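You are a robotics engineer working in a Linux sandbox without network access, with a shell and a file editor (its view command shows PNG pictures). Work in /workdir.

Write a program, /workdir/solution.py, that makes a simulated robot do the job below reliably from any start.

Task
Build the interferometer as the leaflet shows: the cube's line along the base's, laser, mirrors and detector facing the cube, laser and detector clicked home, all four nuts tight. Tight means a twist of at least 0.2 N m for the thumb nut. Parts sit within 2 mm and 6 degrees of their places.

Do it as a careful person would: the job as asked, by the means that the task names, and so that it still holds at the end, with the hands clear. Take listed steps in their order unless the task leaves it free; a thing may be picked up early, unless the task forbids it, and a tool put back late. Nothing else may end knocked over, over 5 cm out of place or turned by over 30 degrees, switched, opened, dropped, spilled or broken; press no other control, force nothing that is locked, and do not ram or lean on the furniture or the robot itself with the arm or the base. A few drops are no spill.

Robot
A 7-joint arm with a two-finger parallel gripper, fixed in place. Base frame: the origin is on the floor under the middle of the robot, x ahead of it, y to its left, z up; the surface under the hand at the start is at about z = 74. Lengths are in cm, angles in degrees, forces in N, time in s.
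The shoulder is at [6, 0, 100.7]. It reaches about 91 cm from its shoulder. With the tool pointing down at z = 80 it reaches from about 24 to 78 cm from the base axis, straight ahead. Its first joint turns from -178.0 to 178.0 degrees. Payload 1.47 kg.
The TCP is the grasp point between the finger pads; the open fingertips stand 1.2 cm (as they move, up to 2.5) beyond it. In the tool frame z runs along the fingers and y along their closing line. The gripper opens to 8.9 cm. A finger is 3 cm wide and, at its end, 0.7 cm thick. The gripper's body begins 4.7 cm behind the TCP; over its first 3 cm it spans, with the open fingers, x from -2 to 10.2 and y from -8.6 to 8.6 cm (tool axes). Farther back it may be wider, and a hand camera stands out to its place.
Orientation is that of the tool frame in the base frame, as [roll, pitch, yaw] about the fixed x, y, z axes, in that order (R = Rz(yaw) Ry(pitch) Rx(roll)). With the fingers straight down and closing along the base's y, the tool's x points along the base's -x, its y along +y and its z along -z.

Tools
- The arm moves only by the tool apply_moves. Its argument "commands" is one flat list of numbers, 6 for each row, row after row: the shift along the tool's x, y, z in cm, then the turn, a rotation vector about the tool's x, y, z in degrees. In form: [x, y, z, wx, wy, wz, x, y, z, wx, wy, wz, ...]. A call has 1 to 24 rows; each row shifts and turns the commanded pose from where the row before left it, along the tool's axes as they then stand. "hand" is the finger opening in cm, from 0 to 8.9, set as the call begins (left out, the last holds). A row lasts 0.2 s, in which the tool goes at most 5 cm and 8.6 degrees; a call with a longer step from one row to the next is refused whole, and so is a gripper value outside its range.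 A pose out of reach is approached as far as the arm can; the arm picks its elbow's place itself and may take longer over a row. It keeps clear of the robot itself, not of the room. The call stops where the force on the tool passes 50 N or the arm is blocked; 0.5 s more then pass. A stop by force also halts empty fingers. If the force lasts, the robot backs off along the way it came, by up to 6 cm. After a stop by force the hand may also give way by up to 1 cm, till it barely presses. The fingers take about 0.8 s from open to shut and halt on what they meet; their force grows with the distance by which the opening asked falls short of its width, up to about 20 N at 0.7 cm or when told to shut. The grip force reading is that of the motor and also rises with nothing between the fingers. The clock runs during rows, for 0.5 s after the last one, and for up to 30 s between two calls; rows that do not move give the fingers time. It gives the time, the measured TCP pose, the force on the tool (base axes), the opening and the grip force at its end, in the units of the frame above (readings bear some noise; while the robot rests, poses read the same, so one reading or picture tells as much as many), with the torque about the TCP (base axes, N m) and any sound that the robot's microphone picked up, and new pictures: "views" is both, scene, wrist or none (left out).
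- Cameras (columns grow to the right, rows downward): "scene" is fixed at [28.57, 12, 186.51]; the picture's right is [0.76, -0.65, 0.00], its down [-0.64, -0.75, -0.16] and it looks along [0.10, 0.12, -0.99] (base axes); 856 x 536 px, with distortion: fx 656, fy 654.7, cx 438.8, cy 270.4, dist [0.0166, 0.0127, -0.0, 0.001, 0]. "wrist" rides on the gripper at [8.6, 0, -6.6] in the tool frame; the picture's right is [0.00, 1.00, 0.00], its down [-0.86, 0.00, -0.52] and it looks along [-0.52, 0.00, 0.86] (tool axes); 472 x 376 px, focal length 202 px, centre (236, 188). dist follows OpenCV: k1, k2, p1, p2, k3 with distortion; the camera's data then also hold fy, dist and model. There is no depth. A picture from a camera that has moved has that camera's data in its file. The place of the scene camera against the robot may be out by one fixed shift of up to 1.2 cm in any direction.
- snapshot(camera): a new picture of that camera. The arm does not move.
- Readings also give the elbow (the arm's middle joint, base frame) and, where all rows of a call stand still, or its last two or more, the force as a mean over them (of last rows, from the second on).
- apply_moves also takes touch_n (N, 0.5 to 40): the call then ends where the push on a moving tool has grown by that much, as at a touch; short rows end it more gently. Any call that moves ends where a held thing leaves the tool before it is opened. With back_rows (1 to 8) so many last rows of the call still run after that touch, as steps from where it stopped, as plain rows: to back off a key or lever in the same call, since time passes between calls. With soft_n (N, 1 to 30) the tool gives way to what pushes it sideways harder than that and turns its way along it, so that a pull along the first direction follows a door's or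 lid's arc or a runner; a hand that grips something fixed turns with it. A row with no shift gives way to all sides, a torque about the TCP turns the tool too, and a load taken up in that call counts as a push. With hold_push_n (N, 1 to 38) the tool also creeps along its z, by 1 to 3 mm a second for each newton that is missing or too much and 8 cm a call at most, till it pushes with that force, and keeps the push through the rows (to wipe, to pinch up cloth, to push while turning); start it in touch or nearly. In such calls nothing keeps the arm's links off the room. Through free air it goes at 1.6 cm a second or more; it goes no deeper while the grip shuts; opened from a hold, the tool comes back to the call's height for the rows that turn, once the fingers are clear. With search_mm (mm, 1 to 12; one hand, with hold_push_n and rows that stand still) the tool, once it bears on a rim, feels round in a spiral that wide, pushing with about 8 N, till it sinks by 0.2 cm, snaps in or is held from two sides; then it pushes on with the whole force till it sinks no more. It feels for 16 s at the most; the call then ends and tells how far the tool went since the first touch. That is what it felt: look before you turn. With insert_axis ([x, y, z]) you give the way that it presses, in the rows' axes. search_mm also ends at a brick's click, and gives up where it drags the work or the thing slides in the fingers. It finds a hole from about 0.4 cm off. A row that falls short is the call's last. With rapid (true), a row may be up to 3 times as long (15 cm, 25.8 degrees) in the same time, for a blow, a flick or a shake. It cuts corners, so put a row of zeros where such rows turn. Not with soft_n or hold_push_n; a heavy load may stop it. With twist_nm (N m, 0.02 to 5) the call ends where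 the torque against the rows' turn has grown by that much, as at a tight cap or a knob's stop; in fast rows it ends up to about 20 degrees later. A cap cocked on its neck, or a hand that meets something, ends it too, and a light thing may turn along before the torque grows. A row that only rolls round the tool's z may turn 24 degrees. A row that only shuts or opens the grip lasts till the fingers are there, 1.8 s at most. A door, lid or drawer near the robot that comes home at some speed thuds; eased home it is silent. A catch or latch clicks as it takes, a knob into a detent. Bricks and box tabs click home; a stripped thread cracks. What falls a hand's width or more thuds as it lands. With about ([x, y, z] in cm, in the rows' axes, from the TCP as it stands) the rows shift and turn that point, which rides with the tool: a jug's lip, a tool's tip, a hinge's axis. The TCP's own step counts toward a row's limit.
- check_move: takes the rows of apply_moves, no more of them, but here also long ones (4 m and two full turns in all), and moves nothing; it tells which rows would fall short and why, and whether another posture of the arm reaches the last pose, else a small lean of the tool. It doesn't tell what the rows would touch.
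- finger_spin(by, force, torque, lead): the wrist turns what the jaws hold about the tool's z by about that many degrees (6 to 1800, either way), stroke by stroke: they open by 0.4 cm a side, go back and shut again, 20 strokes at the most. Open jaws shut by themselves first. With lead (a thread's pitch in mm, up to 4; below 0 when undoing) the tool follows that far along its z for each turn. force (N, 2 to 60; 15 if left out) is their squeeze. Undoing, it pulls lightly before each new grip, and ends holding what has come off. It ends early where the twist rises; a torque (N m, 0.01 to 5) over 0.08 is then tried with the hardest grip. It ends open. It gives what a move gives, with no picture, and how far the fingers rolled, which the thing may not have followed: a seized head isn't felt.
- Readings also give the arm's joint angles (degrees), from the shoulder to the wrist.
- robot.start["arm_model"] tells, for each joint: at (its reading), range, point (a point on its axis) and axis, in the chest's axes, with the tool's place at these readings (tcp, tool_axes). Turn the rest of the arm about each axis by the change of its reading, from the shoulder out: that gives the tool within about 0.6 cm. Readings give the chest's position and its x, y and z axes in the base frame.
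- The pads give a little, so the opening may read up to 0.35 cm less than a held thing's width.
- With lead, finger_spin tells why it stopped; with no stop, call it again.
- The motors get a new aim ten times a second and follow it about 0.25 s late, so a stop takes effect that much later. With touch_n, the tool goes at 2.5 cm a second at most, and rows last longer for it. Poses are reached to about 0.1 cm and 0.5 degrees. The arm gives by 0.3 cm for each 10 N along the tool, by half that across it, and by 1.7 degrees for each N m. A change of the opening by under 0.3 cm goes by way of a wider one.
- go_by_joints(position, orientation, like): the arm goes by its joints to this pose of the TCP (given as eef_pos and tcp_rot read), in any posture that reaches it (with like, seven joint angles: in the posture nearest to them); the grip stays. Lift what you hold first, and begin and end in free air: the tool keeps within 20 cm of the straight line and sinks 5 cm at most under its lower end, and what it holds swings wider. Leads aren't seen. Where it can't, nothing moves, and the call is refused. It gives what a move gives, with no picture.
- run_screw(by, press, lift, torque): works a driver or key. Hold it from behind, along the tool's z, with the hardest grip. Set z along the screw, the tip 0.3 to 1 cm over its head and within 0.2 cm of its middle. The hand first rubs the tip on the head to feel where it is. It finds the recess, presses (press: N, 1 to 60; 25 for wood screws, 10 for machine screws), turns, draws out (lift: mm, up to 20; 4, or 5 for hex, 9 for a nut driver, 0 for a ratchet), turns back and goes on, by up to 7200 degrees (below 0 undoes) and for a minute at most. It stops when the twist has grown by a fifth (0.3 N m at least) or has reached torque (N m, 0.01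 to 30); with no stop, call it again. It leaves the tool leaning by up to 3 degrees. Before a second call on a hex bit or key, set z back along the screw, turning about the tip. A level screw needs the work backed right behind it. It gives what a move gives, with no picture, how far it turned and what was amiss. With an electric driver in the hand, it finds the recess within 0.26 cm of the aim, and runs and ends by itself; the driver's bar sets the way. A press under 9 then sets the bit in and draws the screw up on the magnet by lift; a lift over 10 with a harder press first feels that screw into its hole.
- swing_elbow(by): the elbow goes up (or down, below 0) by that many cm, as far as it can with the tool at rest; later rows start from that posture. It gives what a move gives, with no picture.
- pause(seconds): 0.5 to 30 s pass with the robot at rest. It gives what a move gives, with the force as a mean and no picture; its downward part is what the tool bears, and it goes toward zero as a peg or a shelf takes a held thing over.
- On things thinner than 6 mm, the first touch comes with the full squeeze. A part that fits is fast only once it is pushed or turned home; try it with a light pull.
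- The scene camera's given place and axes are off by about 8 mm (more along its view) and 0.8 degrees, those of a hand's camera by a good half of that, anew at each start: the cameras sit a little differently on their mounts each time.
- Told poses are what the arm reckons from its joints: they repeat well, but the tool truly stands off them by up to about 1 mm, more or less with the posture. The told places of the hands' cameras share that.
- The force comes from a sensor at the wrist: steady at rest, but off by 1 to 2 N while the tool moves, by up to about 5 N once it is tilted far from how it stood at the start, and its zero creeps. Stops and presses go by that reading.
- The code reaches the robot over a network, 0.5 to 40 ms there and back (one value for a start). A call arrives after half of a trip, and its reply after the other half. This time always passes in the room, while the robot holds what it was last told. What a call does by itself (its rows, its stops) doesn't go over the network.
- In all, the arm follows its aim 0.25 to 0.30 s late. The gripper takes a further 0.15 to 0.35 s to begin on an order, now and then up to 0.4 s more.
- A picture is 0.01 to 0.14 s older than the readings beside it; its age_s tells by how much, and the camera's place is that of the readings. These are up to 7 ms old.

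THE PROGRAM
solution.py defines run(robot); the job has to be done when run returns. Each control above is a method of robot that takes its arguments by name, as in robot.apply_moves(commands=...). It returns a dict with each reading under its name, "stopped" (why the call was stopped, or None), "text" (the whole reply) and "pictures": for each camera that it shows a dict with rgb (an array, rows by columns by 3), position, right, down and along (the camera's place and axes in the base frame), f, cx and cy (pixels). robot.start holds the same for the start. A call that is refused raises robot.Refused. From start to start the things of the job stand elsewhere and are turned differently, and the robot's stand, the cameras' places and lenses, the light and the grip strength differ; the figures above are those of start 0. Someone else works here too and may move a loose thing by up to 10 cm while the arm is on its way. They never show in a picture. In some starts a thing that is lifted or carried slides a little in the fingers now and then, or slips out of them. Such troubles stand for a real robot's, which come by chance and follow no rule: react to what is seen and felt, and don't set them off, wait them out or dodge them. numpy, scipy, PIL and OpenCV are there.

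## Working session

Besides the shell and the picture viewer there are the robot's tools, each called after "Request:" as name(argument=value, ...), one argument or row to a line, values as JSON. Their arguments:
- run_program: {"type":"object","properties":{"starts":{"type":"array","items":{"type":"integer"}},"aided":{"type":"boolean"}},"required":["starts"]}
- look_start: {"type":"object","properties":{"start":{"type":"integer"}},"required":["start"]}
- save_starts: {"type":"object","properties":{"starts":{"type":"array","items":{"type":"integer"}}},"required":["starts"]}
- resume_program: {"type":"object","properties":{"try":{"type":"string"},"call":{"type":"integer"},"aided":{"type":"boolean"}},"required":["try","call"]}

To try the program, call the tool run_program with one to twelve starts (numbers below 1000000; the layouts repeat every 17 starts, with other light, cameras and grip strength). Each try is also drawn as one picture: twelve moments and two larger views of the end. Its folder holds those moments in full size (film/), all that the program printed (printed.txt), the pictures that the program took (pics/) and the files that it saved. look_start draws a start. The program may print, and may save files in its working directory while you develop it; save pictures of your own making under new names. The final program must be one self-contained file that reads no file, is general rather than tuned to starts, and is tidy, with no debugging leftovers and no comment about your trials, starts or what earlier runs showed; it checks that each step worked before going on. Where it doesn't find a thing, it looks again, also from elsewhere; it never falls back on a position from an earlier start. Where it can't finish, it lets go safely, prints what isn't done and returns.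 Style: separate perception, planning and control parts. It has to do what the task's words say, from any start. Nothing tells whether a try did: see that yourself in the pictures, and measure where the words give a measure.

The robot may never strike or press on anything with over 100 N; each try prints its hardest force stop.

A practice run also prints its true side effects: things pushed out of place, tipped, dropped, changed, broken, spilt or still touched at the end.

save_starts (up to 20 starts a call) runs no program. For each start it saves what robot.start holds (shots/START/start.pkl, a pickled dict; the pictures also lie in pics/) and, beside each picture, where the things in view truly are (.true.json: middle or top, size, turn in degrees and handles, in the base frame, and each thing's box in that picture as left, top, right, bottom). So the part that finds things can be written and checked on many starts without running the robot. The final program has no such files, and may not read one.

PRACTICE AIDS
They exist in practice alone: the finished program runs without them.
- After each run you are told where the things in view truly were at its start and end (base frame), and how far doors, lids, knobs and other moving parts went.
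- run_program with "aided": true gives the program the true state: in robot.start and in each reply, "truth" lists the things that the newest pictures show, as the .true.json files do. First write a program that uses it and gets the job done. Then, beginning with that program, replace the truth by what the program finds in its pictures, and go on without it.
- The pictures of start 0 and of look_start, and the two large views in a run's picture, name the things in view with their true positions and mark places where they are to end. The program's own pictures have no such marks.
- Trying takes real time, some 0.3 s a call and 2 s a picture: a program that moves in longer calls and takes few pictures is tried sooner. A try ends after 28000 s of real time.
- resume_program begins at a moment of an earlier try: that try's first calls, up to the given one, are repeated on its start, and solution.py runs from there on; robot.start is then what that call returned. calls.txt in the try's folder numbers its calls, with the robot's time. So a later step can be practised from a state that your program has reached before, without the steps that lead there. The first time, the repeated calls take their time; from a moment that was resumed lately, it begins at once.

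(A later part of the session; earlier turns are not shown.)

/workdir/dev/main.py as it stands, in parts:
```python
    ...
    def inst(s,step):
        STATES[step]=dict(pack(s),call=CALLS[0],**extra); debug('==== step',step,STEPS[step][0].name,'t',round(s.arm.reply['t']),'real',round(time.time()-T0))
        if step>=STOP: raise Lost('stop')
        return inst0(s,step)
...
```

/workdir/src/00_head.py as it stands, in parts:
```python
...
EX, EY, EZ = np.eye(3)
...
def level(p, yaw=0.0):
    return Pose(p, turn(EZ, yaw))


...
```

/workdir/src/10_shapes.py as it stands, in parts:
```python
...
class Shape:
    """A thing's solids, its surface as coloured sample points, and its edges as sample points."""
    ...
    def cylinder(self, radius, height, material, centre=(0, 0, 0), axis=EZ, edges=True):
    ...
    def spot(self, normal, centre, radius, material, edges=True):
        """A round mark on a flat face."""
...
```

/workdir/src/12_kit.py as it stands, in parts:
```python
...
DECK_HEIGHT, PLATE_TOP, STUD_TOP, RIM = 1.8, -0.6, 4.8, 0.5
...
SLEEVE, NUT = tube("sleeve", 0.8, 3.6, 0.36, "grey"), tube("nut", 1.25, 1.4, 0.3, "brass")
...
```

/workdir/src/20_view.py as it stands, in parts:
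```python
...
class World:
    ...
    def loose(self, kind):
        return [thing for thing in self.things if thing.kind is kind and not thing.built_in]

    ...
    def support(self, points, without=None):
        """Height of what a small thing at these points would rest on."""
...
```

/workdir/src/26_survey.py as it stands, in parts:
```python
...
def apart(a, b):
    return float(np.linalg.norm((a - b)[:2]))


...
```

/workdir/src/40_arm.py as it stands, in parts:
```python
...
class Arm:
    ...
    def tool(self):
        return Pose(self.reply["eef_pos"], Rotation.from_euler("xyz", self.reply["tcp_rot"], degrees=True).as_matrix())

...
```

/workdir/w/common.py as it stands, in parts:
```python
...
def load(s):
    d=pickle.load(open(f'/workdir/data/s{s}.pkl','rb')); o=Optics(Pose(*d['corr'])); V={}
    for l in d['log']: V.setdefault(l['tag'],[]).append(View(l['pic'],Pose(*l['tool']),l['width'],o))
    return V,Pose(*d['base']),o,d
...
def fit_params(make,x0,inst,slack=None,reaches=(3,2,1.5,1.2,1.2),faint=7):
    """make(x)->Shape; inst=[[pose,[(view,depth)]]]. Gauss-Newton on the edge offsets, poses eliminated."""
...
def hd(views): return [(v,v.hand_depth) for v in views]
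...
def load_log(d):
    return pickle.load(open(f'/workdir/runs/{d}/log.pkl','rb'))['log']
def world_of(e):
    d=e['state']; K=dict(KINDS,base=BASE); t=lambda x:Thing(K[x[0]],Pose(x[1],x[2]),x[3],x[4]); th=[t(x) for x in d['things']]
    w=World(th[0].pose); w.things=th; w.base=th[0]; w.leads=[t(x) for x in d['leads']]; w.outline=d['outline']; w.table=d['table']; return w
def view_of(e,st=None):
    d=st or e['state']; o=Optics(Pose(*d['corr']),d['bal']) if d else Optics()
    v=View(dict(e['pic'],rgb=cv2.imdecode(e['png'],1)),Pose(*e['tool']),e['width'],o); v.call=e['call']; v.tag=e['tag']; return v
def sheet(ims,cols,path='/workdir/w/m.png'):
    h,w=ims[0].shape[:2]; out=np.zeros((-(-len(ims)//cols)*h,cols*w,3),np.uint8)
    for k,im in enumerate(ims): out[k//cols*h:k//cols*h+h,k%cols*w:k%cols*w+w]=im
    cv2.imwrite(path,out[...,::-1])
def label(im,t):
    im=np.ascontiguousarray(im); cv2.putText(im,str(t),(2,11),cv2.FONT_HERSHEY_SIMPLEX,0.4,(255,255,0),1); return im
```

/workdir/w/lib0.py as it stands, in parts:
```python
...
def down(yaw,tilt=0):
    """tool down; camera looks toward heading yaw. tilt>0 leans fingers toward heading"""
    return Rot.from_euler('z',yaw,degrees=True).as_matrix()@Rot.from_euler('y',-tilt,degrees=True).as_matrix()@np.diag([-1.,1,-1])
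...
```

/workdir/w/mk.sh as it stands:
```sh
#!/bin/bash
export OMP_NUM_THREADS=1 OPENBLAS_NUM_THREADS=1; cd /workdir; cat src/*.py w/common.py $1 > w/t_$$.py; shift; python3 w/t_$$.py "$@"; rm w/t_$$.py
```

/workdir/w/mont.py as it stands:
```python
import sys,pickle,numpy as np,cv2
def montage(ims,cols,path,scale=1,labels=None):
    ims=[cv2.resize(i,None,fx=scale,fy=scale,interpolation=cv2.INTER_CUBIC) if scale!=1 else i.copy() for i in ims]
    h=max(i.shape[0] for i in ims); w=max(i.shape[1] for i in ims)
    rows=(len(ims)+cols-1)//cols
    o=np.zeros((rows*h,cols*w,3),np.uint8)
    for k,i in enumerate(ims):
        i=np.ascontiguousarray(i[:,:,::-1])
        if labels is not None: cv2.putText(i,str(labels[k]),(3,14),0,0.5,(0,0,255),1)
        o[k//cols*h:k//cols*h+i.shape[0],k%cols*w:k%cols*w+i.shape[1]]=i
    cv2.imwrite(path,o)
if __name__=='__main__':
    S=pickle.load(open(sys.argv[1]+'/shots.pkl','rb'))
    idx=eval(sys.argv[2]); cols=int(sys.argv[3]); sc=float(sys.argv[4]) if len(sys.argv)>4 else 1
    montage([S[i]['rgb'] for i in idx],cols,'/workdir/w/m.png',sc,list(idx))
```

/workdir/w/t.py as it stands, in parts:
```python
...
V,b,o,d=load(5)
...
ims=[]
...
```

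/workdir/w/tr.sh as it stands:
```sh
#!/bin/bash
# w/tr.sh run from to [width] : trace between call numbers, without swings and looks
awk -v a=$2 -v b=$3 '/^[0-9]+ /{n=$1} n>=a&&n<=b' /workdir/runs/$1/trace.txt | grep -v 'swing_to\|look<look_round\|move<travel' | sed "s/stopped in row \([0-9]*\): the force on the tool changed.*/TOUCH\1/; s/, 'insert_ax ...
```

```bash
cd /workdir && w/tr.sh 011_start1 615 707 420 | grep -v 'set_hand<look_round'
```

```text
   # large wall [0.07 0.15 0.  ] q0.53 e0.47
   # plan wall True lean 12 w0.4/0.9 m0.92 [-0.11 -7.7   1.76]
617 look<look<pick {'views': 'wrist'} 1 [46.31,60.96,81.5] e [-0.01,-0.03,0.02] [0.1,-0.2,-0.1] F [-0.75,0.26,-1.19] [0.01,-0.19,-0.04] w 8.77 
   # last look [0.03 0.08 0.01] 0.0 q0.71 e0.41
618 set_hand<pick<install {'hand': 0.9} 1 [46.31,60.96,81.5] e [-0.01,-0.03,0.02] [0.1,-0.2,-0.1] F [-0.77,0.23,-1.15] [0.02,-0.16,-0.04] w 0.96 
619 glide<pick<install {'touch_n': 5} 8 [46.8,61.66,77.57] e [-0.01,-0.01,0] [0.0,-0.2,-0.1] F [-0.6,0.5,-1.2] [-0.01,-0.14,-0.03] w 0.96 
   # at grasp [-0.01 -0.01  0.  ] [-0.6,0.5,-1.2]
620 set_hand<pick<install {'hand': 0.0} 1 [46.8,61.66,77.56] e [-0.01,-0.01,-0.01] [0.0,-0.1,-0.1] F [-0.78,0.1,-0.79] [-0.15,-0.09,-0.03] w 0.32 
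   # closed 0.32 0.4 25.9 [-0.9,0,-0.1]
621 glide<move<pick  5 [46.84,61.63,80.11] e [0.04,-0.03,0.05] [0.0,-0.1,0] F [-0.8,0.1,-2.9] [-0.06,-0.28,-0.03] w 0.32 
   # lifted 0.32 [-0.8,0.1,-2.9] [-0.06,-0.28,-0.03]
625 glide<move<aim {'touch_n': 8} 1 [48.46,27.45,84.96] e [-0.01,-0.03,0] [-0.2,-0.2,-0.2] F [-0.84,0.38,-2.78] [-0.16,-0.06,-0.01] w 0.32 
626 look<look<check_grip {'views': 'wrist'} 1 [48.46,27.45,84.96] e [-0.01,-0.03,0] [-0.2,-0.2,-0.2] F [-0.84,0.42,-2.73] [-0.17,-0.03,-0.01] w 0.32 
   # hand [ 0.1  -0.02 -0.  ] [ 0.06 -0.04  0.14] q0.36 e0.35
   # hand [ 0.03 -0.01 -0.5 ] [ 0.31 10.49  0.09] q0.24 e0.30
   # base [0.05 0.14 0.  ] 0.06 e0.59
627 glide<move<aim  1 [48.52,27.53,84.91] e [0.0,-0.05,-0.04] [-0.1,-0.2,0] F [-0.8,0.3,-2.8] [-0.15,-0.04,0] w 0.32 
628 glide<move<aim {'touch_n': 8} 7 [48.49,27.55,79.88] e [-0.03,-0.03,0.03] [-0.1,-0.2,0] F [-0.8,0.4,-2.8] [-0.17,-0.05,-0.01] w 0.32 
629 look<look<check_grip {'views': 'wrist'} 1 [48.5,27.56,79.89] e [-0.02,-0.02,0.04] [-0.1,-0.2,0] F [-0.9,0.4,-2.74] [-0.16,-0.03,-0.01] w 0.32 
   # hand [ 0. -0.  0.] [-0.02  0.03 -0.09] q0.30 e0.55
   # hand [-0.04  0.04  0.02] [-0.04  8.46  0.02] q0.30 e0.38
   # base [0.05 0.03 0.  ] 0.01 e0.64
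630 glide<move<aim  1 [48.5,27.56,79.9] e [-0.04,0.01,0.06] [-0.1,-0.2,-0.1] F [-0.9,0.6,-2.8] [-0.19,-0.05,-0.01] w 0.32 
631 glide<insert<install {'touch_n': 4} 14 [48.51,27.51,78.98] e [-0.03,-0.04,0.49] [0.2,-0.2,-0.1] F [-1.0,0.3,-1.6] [-0.05,-0.21,0.05] w 0.32 TOUCH14
   # lowered [-0.03 -0.04  0.24] [-1.0,0.3,-1.6] TOUCH14
632 press<insert<install {'hold_push_n': 8,'search_mm': 3} 3 [48.46,27.54,78.87] e [-0.08,-0.01,-0.11] [-0.1,1.0,0.3] F [-0.41,-0.24,4.7] [0.0,-0.06,0.32] w 0.32 the tool went since the first touch: [-0.04,0.05,-0.08]
   # searched [-0.08 -0.01  0.13]
633 glide<insert<install {'touch_n': 4} 4 [48.46,27.54,78.87] e [0.0,0,0.38] [0.0,0,-0.1] F [1.3,-1.0,-0.7] [-0.02,-0.2,0.33] w 0.32 TOUCH4
634 set_hand<let_go<insert {'hand': 1.1} 1 [48.36,27.54,78.83] e [-0.1,0,-0.04] [-0.5,0,0.4] F [0.43,0.04,-1.11] [-0.06,-0.17,-0.01] w 1.09 
635 glide<move<let_go  4 [47.97,27.92,80.77] e [-0.09,0.04,-0.01] [0,-0.1,0.5] F [-0.5,0.3,-1.1] [-0.05,-0.11,-0.02] w 1.09 
636 glide<move<let_go  2 [47.54,28.22,82.74] e [-0.13,-0.03,0.02] [-0.3,-0.4,0.5] F [-1.3,0.3,-0.7] [-0.04,-0.22,0.01] w 1.09 
   # base [-0.07 -0.03  0.  ] -0.04 e0.52
   # seated? [-0.02 -0.06  0.08] 0.0 t0.0 q0.21 e0.60
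   # ==== step 15 lid t 1154 real 818
   # large lid [-0.05  0.05  0.01] q0.87 e0.65
   # plan lid True lean 12 w2.4/3.4 m0.74 [ 0.13 -0.5   3.17]
649 look<look<pick {'views': 'wrist'} 1 [79.55,14.44,81.36] e [0.03,-0.03,0.02] [0.2,0.1,0] F [-1.15,0.28,-1.14] [0.04,-0.2,-0.04] w 8.83 
   # last look [-0.02  0.03  0.01] 0.0 q0.78 e0.67
650 set_hand<pick<install {'hand': 3.4} 1 [79.55,14.45,81.37] e [0.03,-0.02,0.03] [0.2,0.1,0] F [-1.22,0.28,-1.14] [0.03,-0.23,-0.05] w 3.39 
651 glide<pick<install {'touch_n': 5} 8 [80.05,15.17,77.51] e [0.06,0.02,0.08] [0.2,0.1,0] F [-1.1,0.3,-0.9] [0.0,-0.21,-0.04] w 3.39 
   # at grasp [0.06 0.02 0.08] [-1.1,0.3,-0.9]
652 set_hand<pick<install {'hand': 0.0} 1 [80.02,15.15,77.46] e [0.03,0,0.03] [0.1,0.1,0] F [-1.48,0.31,-0.91] [0.05,-0.14,0.06] w 2.48 
   # closed 2.48 2.4 28.3 [-2.2,0.4,-0.7]
653 glide<move<pick  6 [80.0,15.15,79.94] e [-0.02,0,-0.02] [0.1,0,0] F [-1.3,0.3,-3.7] [0.0,-0.23,-0.05] w 2.48 
   # lifted 2.48 [-1.3,0.3,-3.7] [0.0,-0.23,-0.05]
656 glide<move<aim {'touch_n': 8} 1 [53.9,32.46,85.49] e [0.0,0.01,-0.02] [0.1,0,0.1] F [-1.26,0.25,-3.68] [0.03,-0.23,-0.04] w 2.48 
657 look<look<check_grip {'views': 'wrist'} 1 [53.9,32.46,85.49] e [0.0,0.01,-0.02] [0.1,0,0.1] F [-1.27,0.2,-3.65] [0.02,-0.19,-0.04] w 2.48 
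   # hand [-0.04  0.03  0.01] [-0.15 -0.24  0.13] q0.73 e0.60
   # hand [-0.07 -0.01 -0.11] [ 0.3  -2.68  0.59] q0.70 e0.41
   # base [-0.03 -0.01 -0.  ] 0.02 e0.43
658 glide<move<aim  1 [53.85,32.37,85.52] e [-0.02,-0.05,0] [0,-0.2,0.2] F [-1.2,0.4,-3.8] [-0.01,-0.21,-0.04] w 2.48 
659 glide<move<aim {'touch_n': 8} 2 [53.86,32.39,84.54] e [-0.01,-0.03,0.02] [0,-0.2,0.2] F [-1.4,0.2,-3.6] [0.02,-0.23,-0.05] w 2.48 
660 look<look<check_grip {'views': 'wrist'} 1 [53.87,32.39,84.56] e [0.0,-0.03,0.04] [0,-0.2,0.2] F [-1.3,0.34,-3.5] [-0.03,-0.21,-0.04] w 2.48 
   # hand [ 0.04 -0.05  0.01] [-0.12 -0.06 -0.1 ] q0.68 e0.66
   # hand [-0.08  0.01 -0.15] [ 0.29 -3.11 -0.27] q0.65 e0.48
   # base [-0.   -0.02 -0.  ] 0.09 e0.40
661 glide<move<aim  1 [53.81,32.47,84.56] e [0,0.01,0.03] [-0.2,-0.3,0.1] F [-1.3,0.1,-3.8] [0.03,-0.22,-0.04] w 2.48 
662 glide<insert<install {'touch_n': 4} 24 [53.83,32.48,82.5] e [0.02,0.02,0.33] [-0.2,-0.3,0.1] F [-1.4,0.2,-3.5] [0.03,-0.27,-0.06] w 2.48 TOUCH24
   # lowered [0.02 0.02 0.27] [-1.4,0.2,-3.5] TOUCH24
663 press<insert<install {'hold_push_n': 8,'search_mm': 3} 3 [53.78,32.31,82.47] e [-0.03,-0.15,-0.03] [0.3,-0.9,0.5] F [-2.42,-1.35,3.92] [-0.04,-0.38,-0.2] w 2.48 the tool went since the first touch: [-0.09,-0.18,-0.03] | stopped in row 3: it sank and bears again,or is held from two sides ANCHOR
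   # searched [-0.03 -0.15  0.24]
664 glide<insert<install {'touch_n': 4} 5 [53.8,32.31,82.47] e [0.02,0,0.49] [0.0,0.1,0] F [-1.1,0.1,-3.2] [-0.01,-0.32,-0.09] w 2.48 TOUCH4
665 press<insert<install {'hold_push_n': 8,'search_mm': 3} 3 [53.86,32.65,82.38] e [0.08,0.34,-0.09] [0.2,0.2,2.3] F [-1.23,-0.55,4.11] [-0.18,-0.27,-0.18] w 2.48 the tool went since the first touch: [-0.02,0.28,-0.07]
   # searched [0.05 0.19 0.15]
666 glide<insert<install {'touch_n': 4} 5 [53.85,32.64,82.38] e [-0.01,-0.01,0.4] [-0.1,-0.1,-0.4] F [-1.3,-1.2,-0.5] [0.04,-0.24,-0.13] w 2.48 TOUCH5
667 set_hand<let_go<insert {'hand': 3.0999999999999996} 1 [53.85,32.64,82.38] e [-0.01,-0.01,0] [-0.1,-0.1,-0.4] F [-1.39,-0.18,-0.9] [0.01,-0.24,-0.05] w 3.07 
668 glide<move<let_go  5 [53.61,32.28,84.31] e [0.0,0,-0.02] [0,-0.1,-0.6] F [-1.2,0.4,-1.4] [0.01,-0.23,-0.05] w 3.07 
669 glide<move<let_go  1 [53.45,32.03,86.13] e [0.08,0.11,-0.13] [-0.2,0.1,-0.4] F [-1.5,0.2,-1.0] [0.01,-0.27,-0.06] w 3.07 
   # base [-0.02  0.19 -0.  ] -0.48 e0.22
   # seated? [ 0.    0.46 -0.04] 0.0 t0.0 q0.46 e0.26
   # ==== step 16 nut t 1236 real 945
   # match nut [ 33.49 -22.5   -1.16] t0 q0.87 e0.60 w6.00 [] False
   # plan nut True lean 0 w2.5/3.5 m0.84 [0.   0.   2.09]
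682 look<look<pick {'views': 'wrist'} 1 [62.12,-4.82,80.7] e [-0.02,0.02,-0.02] [0.0,0,-0.1] F [-1.48,0.05,-0.85] [0.02,-0.23,-0.01] w 8.83 
   # last look [-0.03  0.06 -0.  ] 1.3 q0.88 e0.59
683 set_hand<pick<install {'hand': 3.5} 1 [62.12,-4.82,80.7] e [-0.02,0.02,-0.02] [-0.1,0,-0.1] F [-1.46,0.07,-0.87] [-0.02,-0.22,-0.01] w 3.52 
684 glide<pick<install {'touch_n': 5} 8 [62.14,-4.83,76.7] e [0,0.01,-0.02] [0,-0.1,-0.1] F [-1.3,-0.1,-0.8] [0.04,-0.23,-0.01] w 3.52 
   # at grasp [-0.    0.01 -0.02] [-1.3,-0.1,-0.8]
685 set_hand<pick<install {'hand': 0.0} 1 [62.13,-4.83,76.69] e [-0.01,0.01,-0.03] [0,-0.1,-0.1] F [-1.27,0.13,-0.8] [0.0,-0.22,-0.02] w 2.43 
   # closed 2.43 2.5 28.1 [-1.4,0.3,-1.0]
686 glide<move<pick  5 [62.12,-4.87,79.21] e [-0.01,-0.04,0.02] [0.0,0,0.1] F [-1.5,0,-1.0] [0.02,-0.25,-0.02] w 2.43 
   # lifted 2.43 [-1.5,0,-1.0] [0.02,-0.25,-0.02]
689 glide<move<aim {'touch_n': 8} 1 [40.73,35.33,84.86] e [0.0,0.02,-0.02] [0.1,0,0.1] F [-1.4,0.3,-1.4] [-0.03,-0.23,-0.02] w 2.43 
690 look<look<check_grip {'views': 'wrist'} 1 [40.73,35.32,84.86] e [0.0,0.01,-0.02] [0.1,0,0.1] F [-1.36,0.1,-1.37] [0.02,-0.24,-0.02] w 2.43 
   # hand [-0.06  0.01 -0.  ] [-0.  0.  0.] q0.63 e0.48
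   # hand [-0.6   0.06  0.23] [ 0.2  13.42  0.15] q0.90 e0.42
   # base [ 0.43  0.02 -0.  ] 0.06 e0.33
691 glide<move<aim  1 [40.45,34.87,84.81] e [0.02,0.04,-0.07] [0.1,0,0] F [-1.5,0.1,-1.2] [0.0,-0.23,-0.02] w 2.43 
692 glide<move<aim {'touch_n': 8} 2 [40.48,34.89,83.79] e [-0.01,-0.01,-0.09] [0.1,-0.1,0] F [-1.4,0.1,-1.1] [0.0,-0.22,-0.01] w 2.43 
693 look<look<check_grip {'views': 'wrist'} 1 [40.48,34.89,83.82] e [-0.01,-0.01,-0.06] [0.1,0,0] F [-1.41,0.12,-1.25] [0.0,-0.23,-0.01] w 2.43 
   # hand [-0.08 -0.01 -0.  ] [-0.   -0.01  0.  ] q0.63 e0.56
   # hand [-0.65 -0.    0.27] [ 0.1  12.1  -0.16] q0.88 e0.45
   # base [0.33 0.04 0.  ] -0.35 e0.25
694 glide<move<aim  1 [40.53,34.98,83.8] e [-0.03,0.03,-0.07] [0.1,0,0] F [-1.2,0.2,-1.1] [-0.02,-0.2,-0.01] w 2.43 
695 glide<insert<install {'touch_n': 4} 21 [40.56,35.03,83.32] e [0.01,0.09,1.49] [0.1,0.2,0] F [-1.6,0.2,-0.6] [-0.02,-0.25,-0.02] w 2.43 TOUCH10
   # lowered [0.01 0.09 1.25] [-1.6,0.2,-0.6] TOUCH10
696 insert<install {'by': 1800,'torque': 0.3,'lead': 1.0} 0 [40.66,34.86,83.11] e [0.11,-0.09,-0.21] [0.1,-0.2,-19.8] F [-1.52,0.48,-0.04] [0.0,-0.23,0] w 0.0 fingers rolled: 160.0 | strokes: 2 | stopped: the grip shut on nothing
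   # spun [ 0.11 -0.08  1.04]
697 insert<install {'by': 1800,'torque': 0.3,'lead': 1.0} 0 [40.66,34.86,83.11] e [0.0,0,0] [0,0.1,0] F [-1.29,0.34,-0.98] [-0.03,-0.18,-0.01] w 0.0 fingers rolled: 0.0 | strokes: 0 | stopped: the jaws are shut,and hold nothing
   # spun [ 0.11 -0.08  1.04]
698 insert<install {'by': 1800,'torque': 0.3,'lead': 1.0} 0 [40.66,34.86,83.11] e [0.0,0,0] [0.0,0,0] F [-1.3,0.35,-0.97] [0.0,-0.2,-0.01] w 0.0 fingers rolled: 0.0 | strokes: 0 | stopped: the jaws are shut,and hold nothing
   # spun [ 0.11 -0.08  1.04]
699 insert<install {'by': 1800,'torque': 0.3,'lead': 1.0} 0 [40.66,34.86,83.11] e [0.0,0,0] [0.0,0,0] F [-1.32,0.29,-0.96] [-0.01,-0.19,0] w 0.0 fingers rolled: 0.0 | strokes: 0 | stopped: the jaws are shut,and hold nothing
   # spun [ 0.11 -0.08  1.04]
700 set_hand<let_go<insert {'hand': 3.2} 1 [40.66,34.86,83.1] e [0.0,0,-0.01] [0.0,0,0] F [-1.46,0.3,-0.91] [0.01,-0.2,-0.01] w 3.2 
701 glide<move<let_go  4 [40.67,34.86,85.11] e [0.01,0,0.01] [0.0,0,0] F [-1.7,0.2,-1.3] [0.0,-0.27,-0.02] w 3.2 
702 glide<move<let_go  2 [40.64,34.83,87.06] e [-0.03,-0.03,-0.05] [0.0,0,0] F [-1.4,0.1,-1.2] [0.01,-0.23,-0.02] w 3.2 
   # base [-0.05  0.14  0.  ] -0.02 e0.19
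   # seated? [ 0.04 -0.18 -1.03] 0.0 t0.0 q-0.97 e0.18
   # ==== step 17 nut t 1309 real 1022
```

```bash
cd /workdir
w/tr.sh 011_start1 715 790 250 | grep -v 'set_hand<look_round\|move<aim\|let_go\|jaws are shut\|spun' | head -70
cat > w/t1.py <<'EOF'
L=load_log('011_start1'); ims=[]
for e in L:
    if e['call'] in (690,693,724,727) or 675<e['call']<683 or 702<e['call']<708:
        v=view_of(e); ims.append(label(v.rgb.copy(),e['call']))
print(len(ims)); sheet(ims[:9],3)
EOF
w/mk.sh w/t1.py
```

```text
715 look<look<pick {'views': 'wrist'} 1 [62.04,6.38,81.08] e [0,-0.03,-0.02] [0.1,0,-0.1] F [-1.39,0.44,-1.14] [-0.06,-0.23,-0.01] w 8.8 
   # last look [ 0.01  0.01 -0.  ] 0.2 q0.86 e0.64
716 set_hand<pick<install {'hand': 3.5} 1 [62.04,6.38,81.08] e [0,-0.03,-0.02] [0.1,0,-0.1] F [-1.35,0.38,-1.14] [-0.01,-0.25,-0.01] w 3.52 
717 glide<pick<install {'touch_n': 5} 8 [62.07,6.37,77.06] e [0.03,-0.04,-0.04] [0.1,0,-0.1] F [-1.3,0.3,-1.1] [-0.04,-0.22,-0.01] w 3.52 
   # at grasp [ 0.03 -0.04 -0.04] [-1.3,0.3,-1.1]
718 set_hand<pick<install {'hand': 0.0} 1 [62.07,6.37,77.07] e [0.03,-0.04,-0.03] [0.1,0,-0.1] F [-1.37,0.52,-0.94] [-0.04,-0.23,-0.01] w 2.48 
   # closed 2.48 2.5 28.6 [-1.4,0.5,-1.0]
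719 glide<move<pick  5 [62.07,6.3,79.54] e [0.0,-0.07,-0.03] [0,0,0] F [-1.6,0.5,-1.8] [-0.05,-0.26,-0.01] w 2.48 
   # lifted 2.48 [-1.6,0.5,-1.8] [-0.05,-0.26,-0.01]
723 look<look<check_grip {'views': 'wrist'} 1 [68.45,30.42,84.84] e [0.02,0.02,-0.04] [0,0.1,0.1] F [-1.46,0.39,-1.47] [-0.04,-0.25,-0.02] w 2.48 
   # hand [-0.07 -0.01 -0.  ] [-0.   -0.01 -0.  ] q0.76 e0.63
   # hand [-0.73  0.02  0.39] [0.03 7.66 0.12] q0.98 e0.52
   # base [-0.04 -0.22 -0.  ] 0.41 e0.26
727 look<look<check_grip {'views': 'wrist'} 1 [69.6,30.87,83.84] e [-0.03,0.04,-0.03] [0,0.1,0] F [-1.39,0.44,-1.33] [-0.04,-0.24,-0.02] w 2.48 
   # hand [ 0.02 -0.    0.  ] [ 0.   -0.01 -0.  ] q0.71 e0.59
   # hand [-0.77  0.02  0.52] [-0.19  5.82 -0.27] q0.95 e0.51
   # base [0.05 0.17 0.  ] 0.11 e0.22
729 glide<insert<install {'touch_n': 4} 21 [69.58,30.86,82.09] e [-0.04,0.04,0.27] [0,0.1,0.1] F [-0.9,0.4,-0.4] [-0.03,-0.2,-0.02] w 2.48 TOUCH21
   # lowered [-0.04  0.04  0.02] [-0.9,0.4,-0.4] TOUCH21
730 insert<install {'by': 1800,'torque': 0.3,'lead': 1.0} 0 [69.34,30.67,81.99] e [-0.28,-0.15,-0.1] [0,-0.5,-10.2] F [-1.28,0.21,-0.55] [-0.04,-0.23,-0.01] w 0.0 fingers rolled: 170.0 | strokes: 2 | stopped: the grip shut on nothing
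   # base [ 0.38 -0.04 -0.  ] 0.68 e0.16
   # seated? [-0.01  0.48 -0.57] 0.0 t12.0 q-0.73 e0.19
   # ==== step 18 nut t 1395 real 1152
   # match nut [  6.06 -19.67  -1.18] t0 q0.89 e0.62 w6.18 [] False
   # plan nut True lean 0 w2.5/3.5 m0.84 [0.   0.   2.09]
750 look<look<pick {'views': 'wrist'} 1 [47.57,18.74,80.68] e [-0.02,0.01,-0.03] [0.1,0.1,-0.1] F [-1.15,0.32,-1.29] [-0.04,-0.18,-0.01] w 8.72 
   # last look [ 0.    0.04 -0.  ] 1.8 q0.92 e0.70
751 set_hand<pick<install {'hand': 3.5} 1 [47.57,18.74,80.68] e [-0.02,0.01,-0.03] [0.1,0.1,-0.1] F [-1.15,0.39,-1.3] [-0.01,-0.24,-0.01] w 3.52 
752 glide<pick<install {'touch_n': 5} 8 [47.59,18.71,76.65] e [0,-0.02,-0.06] [0.1,0.1,-0.1] F [-1.1,0.4,-1.4] [-0.05,-0.18,0] w 3.52 
   # at grasp [-0.   -0.02 -0.06] [-1.1,0.4,-1.4]
753 set_hand<pick<install {'hand': 0.0} 1 [47.58,18.7,76.64] e [-0.01,-0.03,-0.07] [0.1,0.1,-0.1] F [-1.08,0.44,-1.21] [-0.07,-0.16,0] w 2.48 
   # closed 2.48 2.5 27.9 [-1.1,0.6,-1.2]
754 glide<move<pick  5 [47.58,18.77,79.17] e [0.0,0.07,0.03] [0.0,0,0] F [-1.3,0.4,-1.8] [-0.05,-0.22,0] w 2.48 
   # lifted 2.48 [-1.3,0.4,-1.8] [-0.05,-0.22,0]
758 look<look<check_grip {'views': 'wrist'} 1 [55.47,16.66,84.87] e [0,-0.04,0] [0.1,0.1,0] F [-1.22,0.45,-1.66] [-0.06,-0.22,-0.01] w 2.48 
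   # hand [-0.13 -0.02 -0.  ] [-0.01  0.   -0.  ] q0.70 e0.51
   # hand [-0.91 -0.01  0.48] [-0.15  8.65  0.07] q0.96 e0.50
   # base [ 0.01  0.04 -0.  ] 1.14 e0.16
761 look<look<check_grip {'views': 'wrist'} 1 [55.52,16.63,83.89] e [-0.02,-0.05,0.02] [0.1,0.1,0] F [-1.08,0.34,-1.64] [-0.05,-0.19,-0.01] w 2.48 
   # hand [ 0.05 -0.02  0.  ] [-0.01 -0.    0.  ] q0.68 e0.52
   # hand [-0.84  0.01  0.6 ] [-0.15  5.3   0.06] q0.96 e0.52
   # base [ 0.15  0.24 -0.  ] -1.61 e0.16
763 glide<insert<install {'touch_n': 4} 21 [55.57,16.67,82.04] e [0.03,-0.02,0.21] [0.1,0,0] F [-1.6,0.3,-1.6] [-0.04,-0.24,-0.01] w 2.48 TOUCH21
   # lowered [ 0.01 -0.04 -0.03] [-1.6,0.3,-1.6] TOUCH21
764 insert<install {'by': 1800,'torque': 0.3,'lead': 1.0} 0 [55.48,16.67,81.93] e [-0.07,-0.02,-0.11] [0,0,19.9] F [-1.27,0.62,-1.4] [-0.09,-0.18,0] w 0.0 fingers rolled: 200.0 | strokes: 2 | stopped: the grip shut on nothing
   # base [-0.18  0.08 -0.  ] 0.48 e0.16
   # seated? [-0.01 -0.04 -0.46] 73.6 t89.5 q-0.99 e0.05
   # ==== step 19 nut t 1469 real 1242
   # match nut [ 19.08 -20.23  -0.78] t0 q0.91 e0.64 w6.49 [] False
   # plan nut True lean 0 w2.5/3.5 m0.73 [0.   0.   2.64]
787 look<look<pick {'views': 'wrist'} 1 [55.57,10.13,81.67] e [-0.03,-0.01,0.01] [-0.1,0.1,0] F [-1.07,0.43,-1.28] [-0.06,-0.17,0] w 8.83 
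   # last look [-0.02  0.02 -0.  ] 1.1 q0.95 e0.70
788 set_hand<pick<install {'hand': 3.5} 1 [55.57,10.13,81.67] e [-0.03,-0.01,0.01] [-0.1,0.1,0] F [-1.1,0.36,-1.31] [-0.03,-0.23,-0.01] w 3.47 
789 glide<pick<install {'touch_n': 5} 8 [55.58,10.17,78.49] e [-0.02,0.03,0.83] [0.0,0.1,0] F [-1.5,0.9,-0.6] [-0.05,-0.18,0] w 3.47 TOUCH8
   # t: 1494.3
eef_pos: [55.58,10.17,78.49]
tcp_rot: [180.0,-0.1,46.0]
ft_force: [-1.5,0.9,-0.6]
wrist_torque: [-0.05,-0.18,0]
width: 3.47
finger_force: 0.6
joint angles: [11.3,22.6,0.2,120.2,-0.1,37.1,-34.3]
elbow: [21.81,3.21,125.71]
joints allow a turn about the tool's z of: [250.0,-180.0]
chest position: [0.01,-0.01,100.7]
chest axes: [[1.0,0,0],[0.0,1.0,0],[0.0,0,1.0]]
TOUCH8
790 glide<pick<install  2 [55.52,10.12,81.68] e [-0.08,-0.02,0.02] [-0.1,0.1,0] F [-1.3,0.5,-1.4] [-0.06,-0.21,0] w 3.47 
9
```

View /workdir/w/m.png

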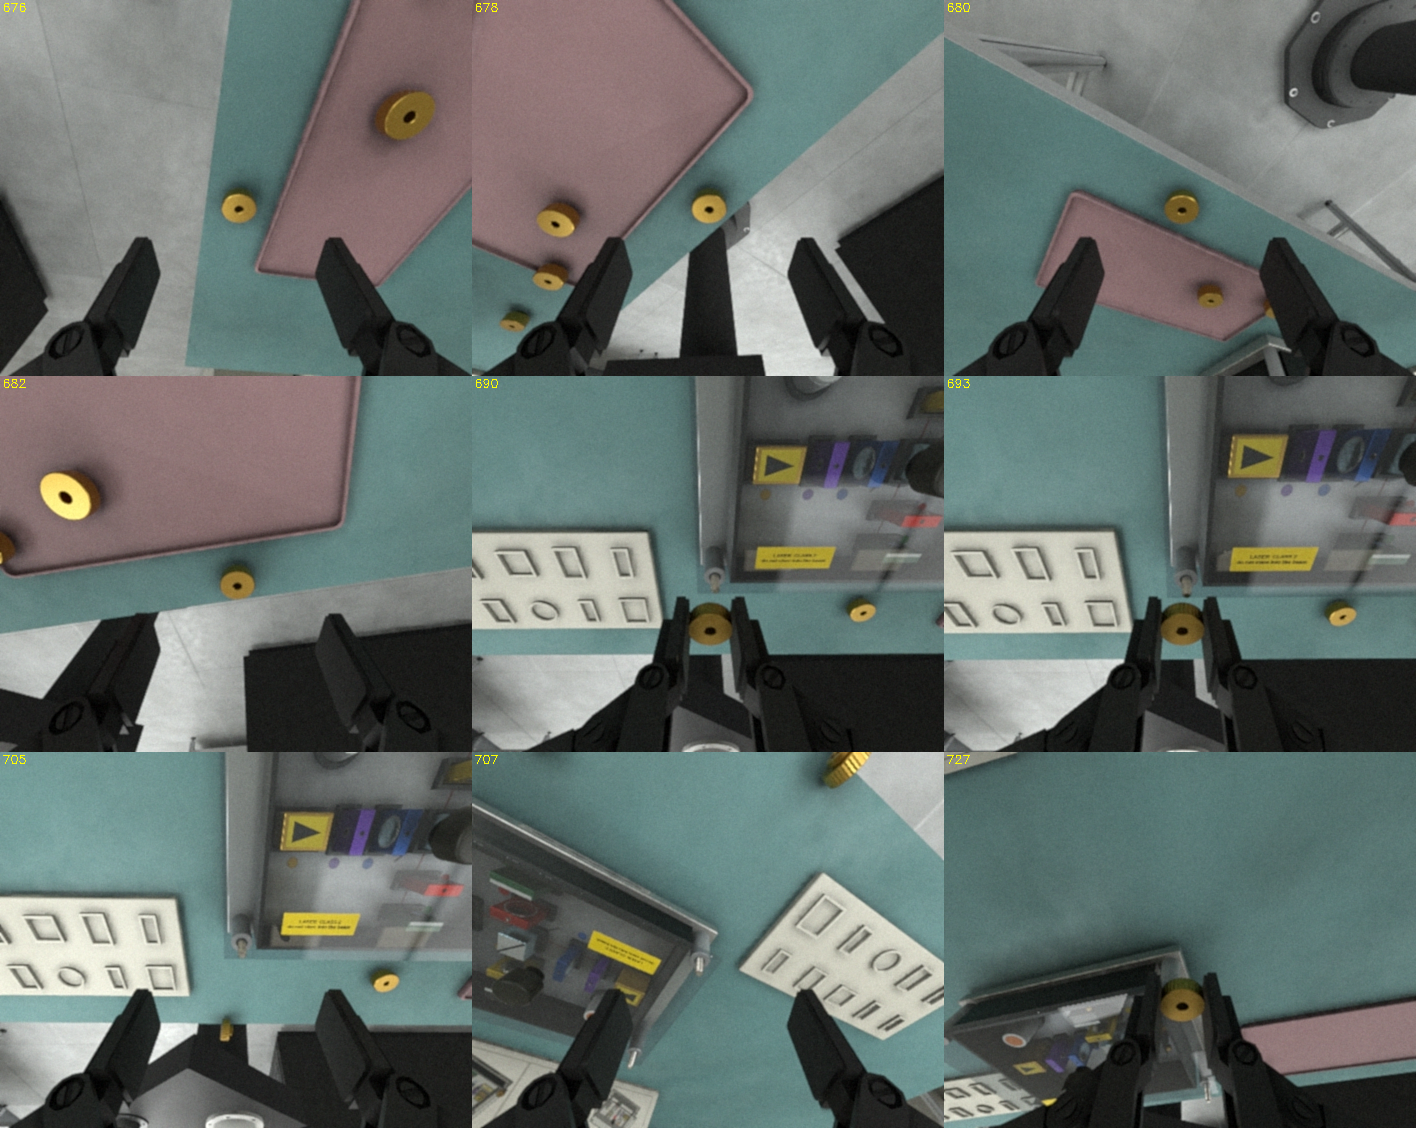

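```bash
cd /workdir && cat > w/t1.py <<'EOF'
L=load_log('011_start1'); E={e['call']:e for e in L}; ims=[]
def z(c,u,v,r): 
    im=view_of(E[c]).rgb; im=cv2.copyMakeBorder(im,60,60,60,60,0)[v-r+60:v+r+60,u-r+60:u+r+60]; return label(cv2.resize(np.clip(im*1.3,0,255).astype(np.uint8),(320,320),interpolation=cv2.INTER_CUBIC),c)
ims=[z(707,375,20,40),z(705,226,276,25),z(693,238,235,45),z(678,85,220,35),z(707,228,208,30),z(705,241,190,25),z(676,405,115,45),z(707,163,300,30)]
sheet(ims,4)
EOF
w/mk.sh w/t1.py
```

```text
(no output)
```

View /workdir/w/m.png

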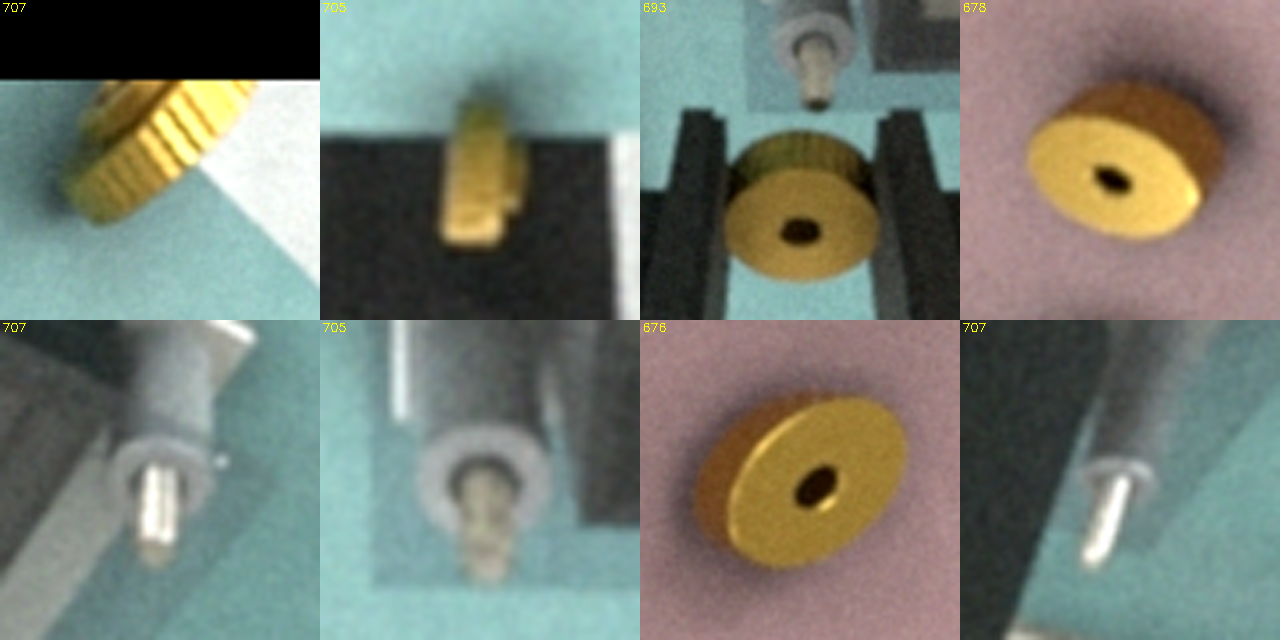

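```bash
cd /workdir && grep -l "thumb nut" shots/*/pics/*.json runs/*/pics/*.json 2>/dev/null | head -3; python3 - <<'EOF'
import json,glob
seen={}
for f in glob.glob('/workdir/shots/*/pics/*.true.json'):
    d=json.load(open(f)); d=d if isinstance(d,list) else next(v for v in d.values() if isinstance(v,list))
    for e in d:
        if e.get('tilt',0)<1: seen.setdefault(e['name'],e)
for k,e in seen.items(): print({a:b for a,b in e.items() if a in('name','size','centre','foot_top_z','handles')})
EOF
cat > w/t1.py <<'EOF'
L=load_log('011_start1'); inst=[]
groups=[(676,682),(709,715),(743,750),(777,787)]
for a,b in groups:
    es=[e for e in L if a<=e['call']<=b]; W=world_of(es[-1]); V=[view_of(e) for e in es]
    n=min(W.loose(NUT),key=lambda t:apart(t.pose.p,V[-1].tool.p)); P=level(np.r_[n.pose.p[:2],W.support(n.pose.p)]); print(len(V),n.pose.p[2]-P.p[2])
    inst.append([P,hd(V)])
def make(x):
    return Shape('n',0.16).cylinder(x[0],x[1]-x[2],'brass',(0,0,(x[1]+x[2])/2)).spot(EZ,(0,0,x[1]),x[3],'any')
fit_params(make,[1.25,1.33,0.4,0.3],inst,np.array([.2,.2,1e-3,.01,.01,.01]))
for i in inst: fit_params(make,[1.25,1.33,0.4,0.3],[i],np.array([.2,.2,1e-3,.01,.01,.01]))
EOF
w/mk.sh w/t1.py
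```

```text
shots/9/pics/000_scene.true.json
shots/9/pics/000_wrist.true.json
{'name': 'beam splitter cube', 'centre': [28.2, 0.9, 75.1], 'size': [2.0, 2.0, 2.2], 'foot_top_z': [74.0, 76.2]}
{'name': 'aperture slide', 'centre': [52.6, 8.2, 75.4], 'size': [0.8, 2.4, 2.8], 'foot_top_z': [74.0, 76.8]}
{'name': 'lens slide', 'centre': [47.4, 7.3, 75.4], 'size': [0.8, 2.4, 2.8], 'foot_top_z': [74.0, 76.8]}
{'name': 'mirror mount', 'centre': [25.7, 19.4, 75.4], 'size': [1.8, 2.6, 2.8], 'foot_top_z': [74.0, 76.8]}
{'name': 'wave plate slide', 'centre': [32.7, -18.2, 75.4], 'size': [0.8, 2.4, 2.8], 'foot_top_z': [74.0, 76.8]}
{'name': 'filter slide', 'centre': [26.4, 29.6, 75.4], 'size': [0.8, 2.4, 2.8], 'foot_top_z': [74.0, 76.8]}
{'name': 'drying cartridge', 'centre': [31.5, 11.9, 76.1], 'size': [2.2, 2.2, 2.6], 'foot_top_z': [74.8, 77.4]}
{'name': 'housing wall', 'centre': [61.9, 24.6, 75.8], 'size': [19.2, 15.8, 3.6], 'foot_top_z': [74.0, 77.6]}
{'name': 'clear lid', 'centre': [51.8, -40.5, 75.3], 'size': [24.0, 17.0, 2.7], 'foot_top_z': [74.0, 76.7]}
{'name': 'corner sleeve', 'centre': [34.3, -1.7, 75.8], 'size': [1.6, 1.6, 3.6], 'foot_top_z': [74.0, 77.6]}
{'name': 'laser module', 'centre': [34.1, -6.7, 75.3], 'size': [2.8, 2.0, 2.6], 'foot_top_z': [74.0, 76.6]}
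{'name': 'detector module', 'centre': [31.7, 7.4, 76.2], 'size': [2.6, 1.0, 2.8], 'foot_top_z': [74.8, 77.6]}
{'name': 'thumb nut', 'centre': [44.7, 5.4, 74.7], 'size': [2.5, 2.5, 1.4], 'foot_top_z': [74.0, 75.4]}
4 0.6352073047398221
4 0.6130446096733522
4 0.6196229165906573
4 0.6229363058124306
  x [1.25, 1.326, 0.435, 0.275] n 1251 mad 0.27
  x [1.248, 1.339, 0.432, 0.275] n 312 mad 0.29
  x [1.249, 1.321, 0.446, 0.276] n 307 mad 0.24
  x [1.25, 1.319, 0.451, 0.273] n 316 mad 0.26
  x [1.251, 1.326, 0.402, 0.277] n 313 mad 0.28
```

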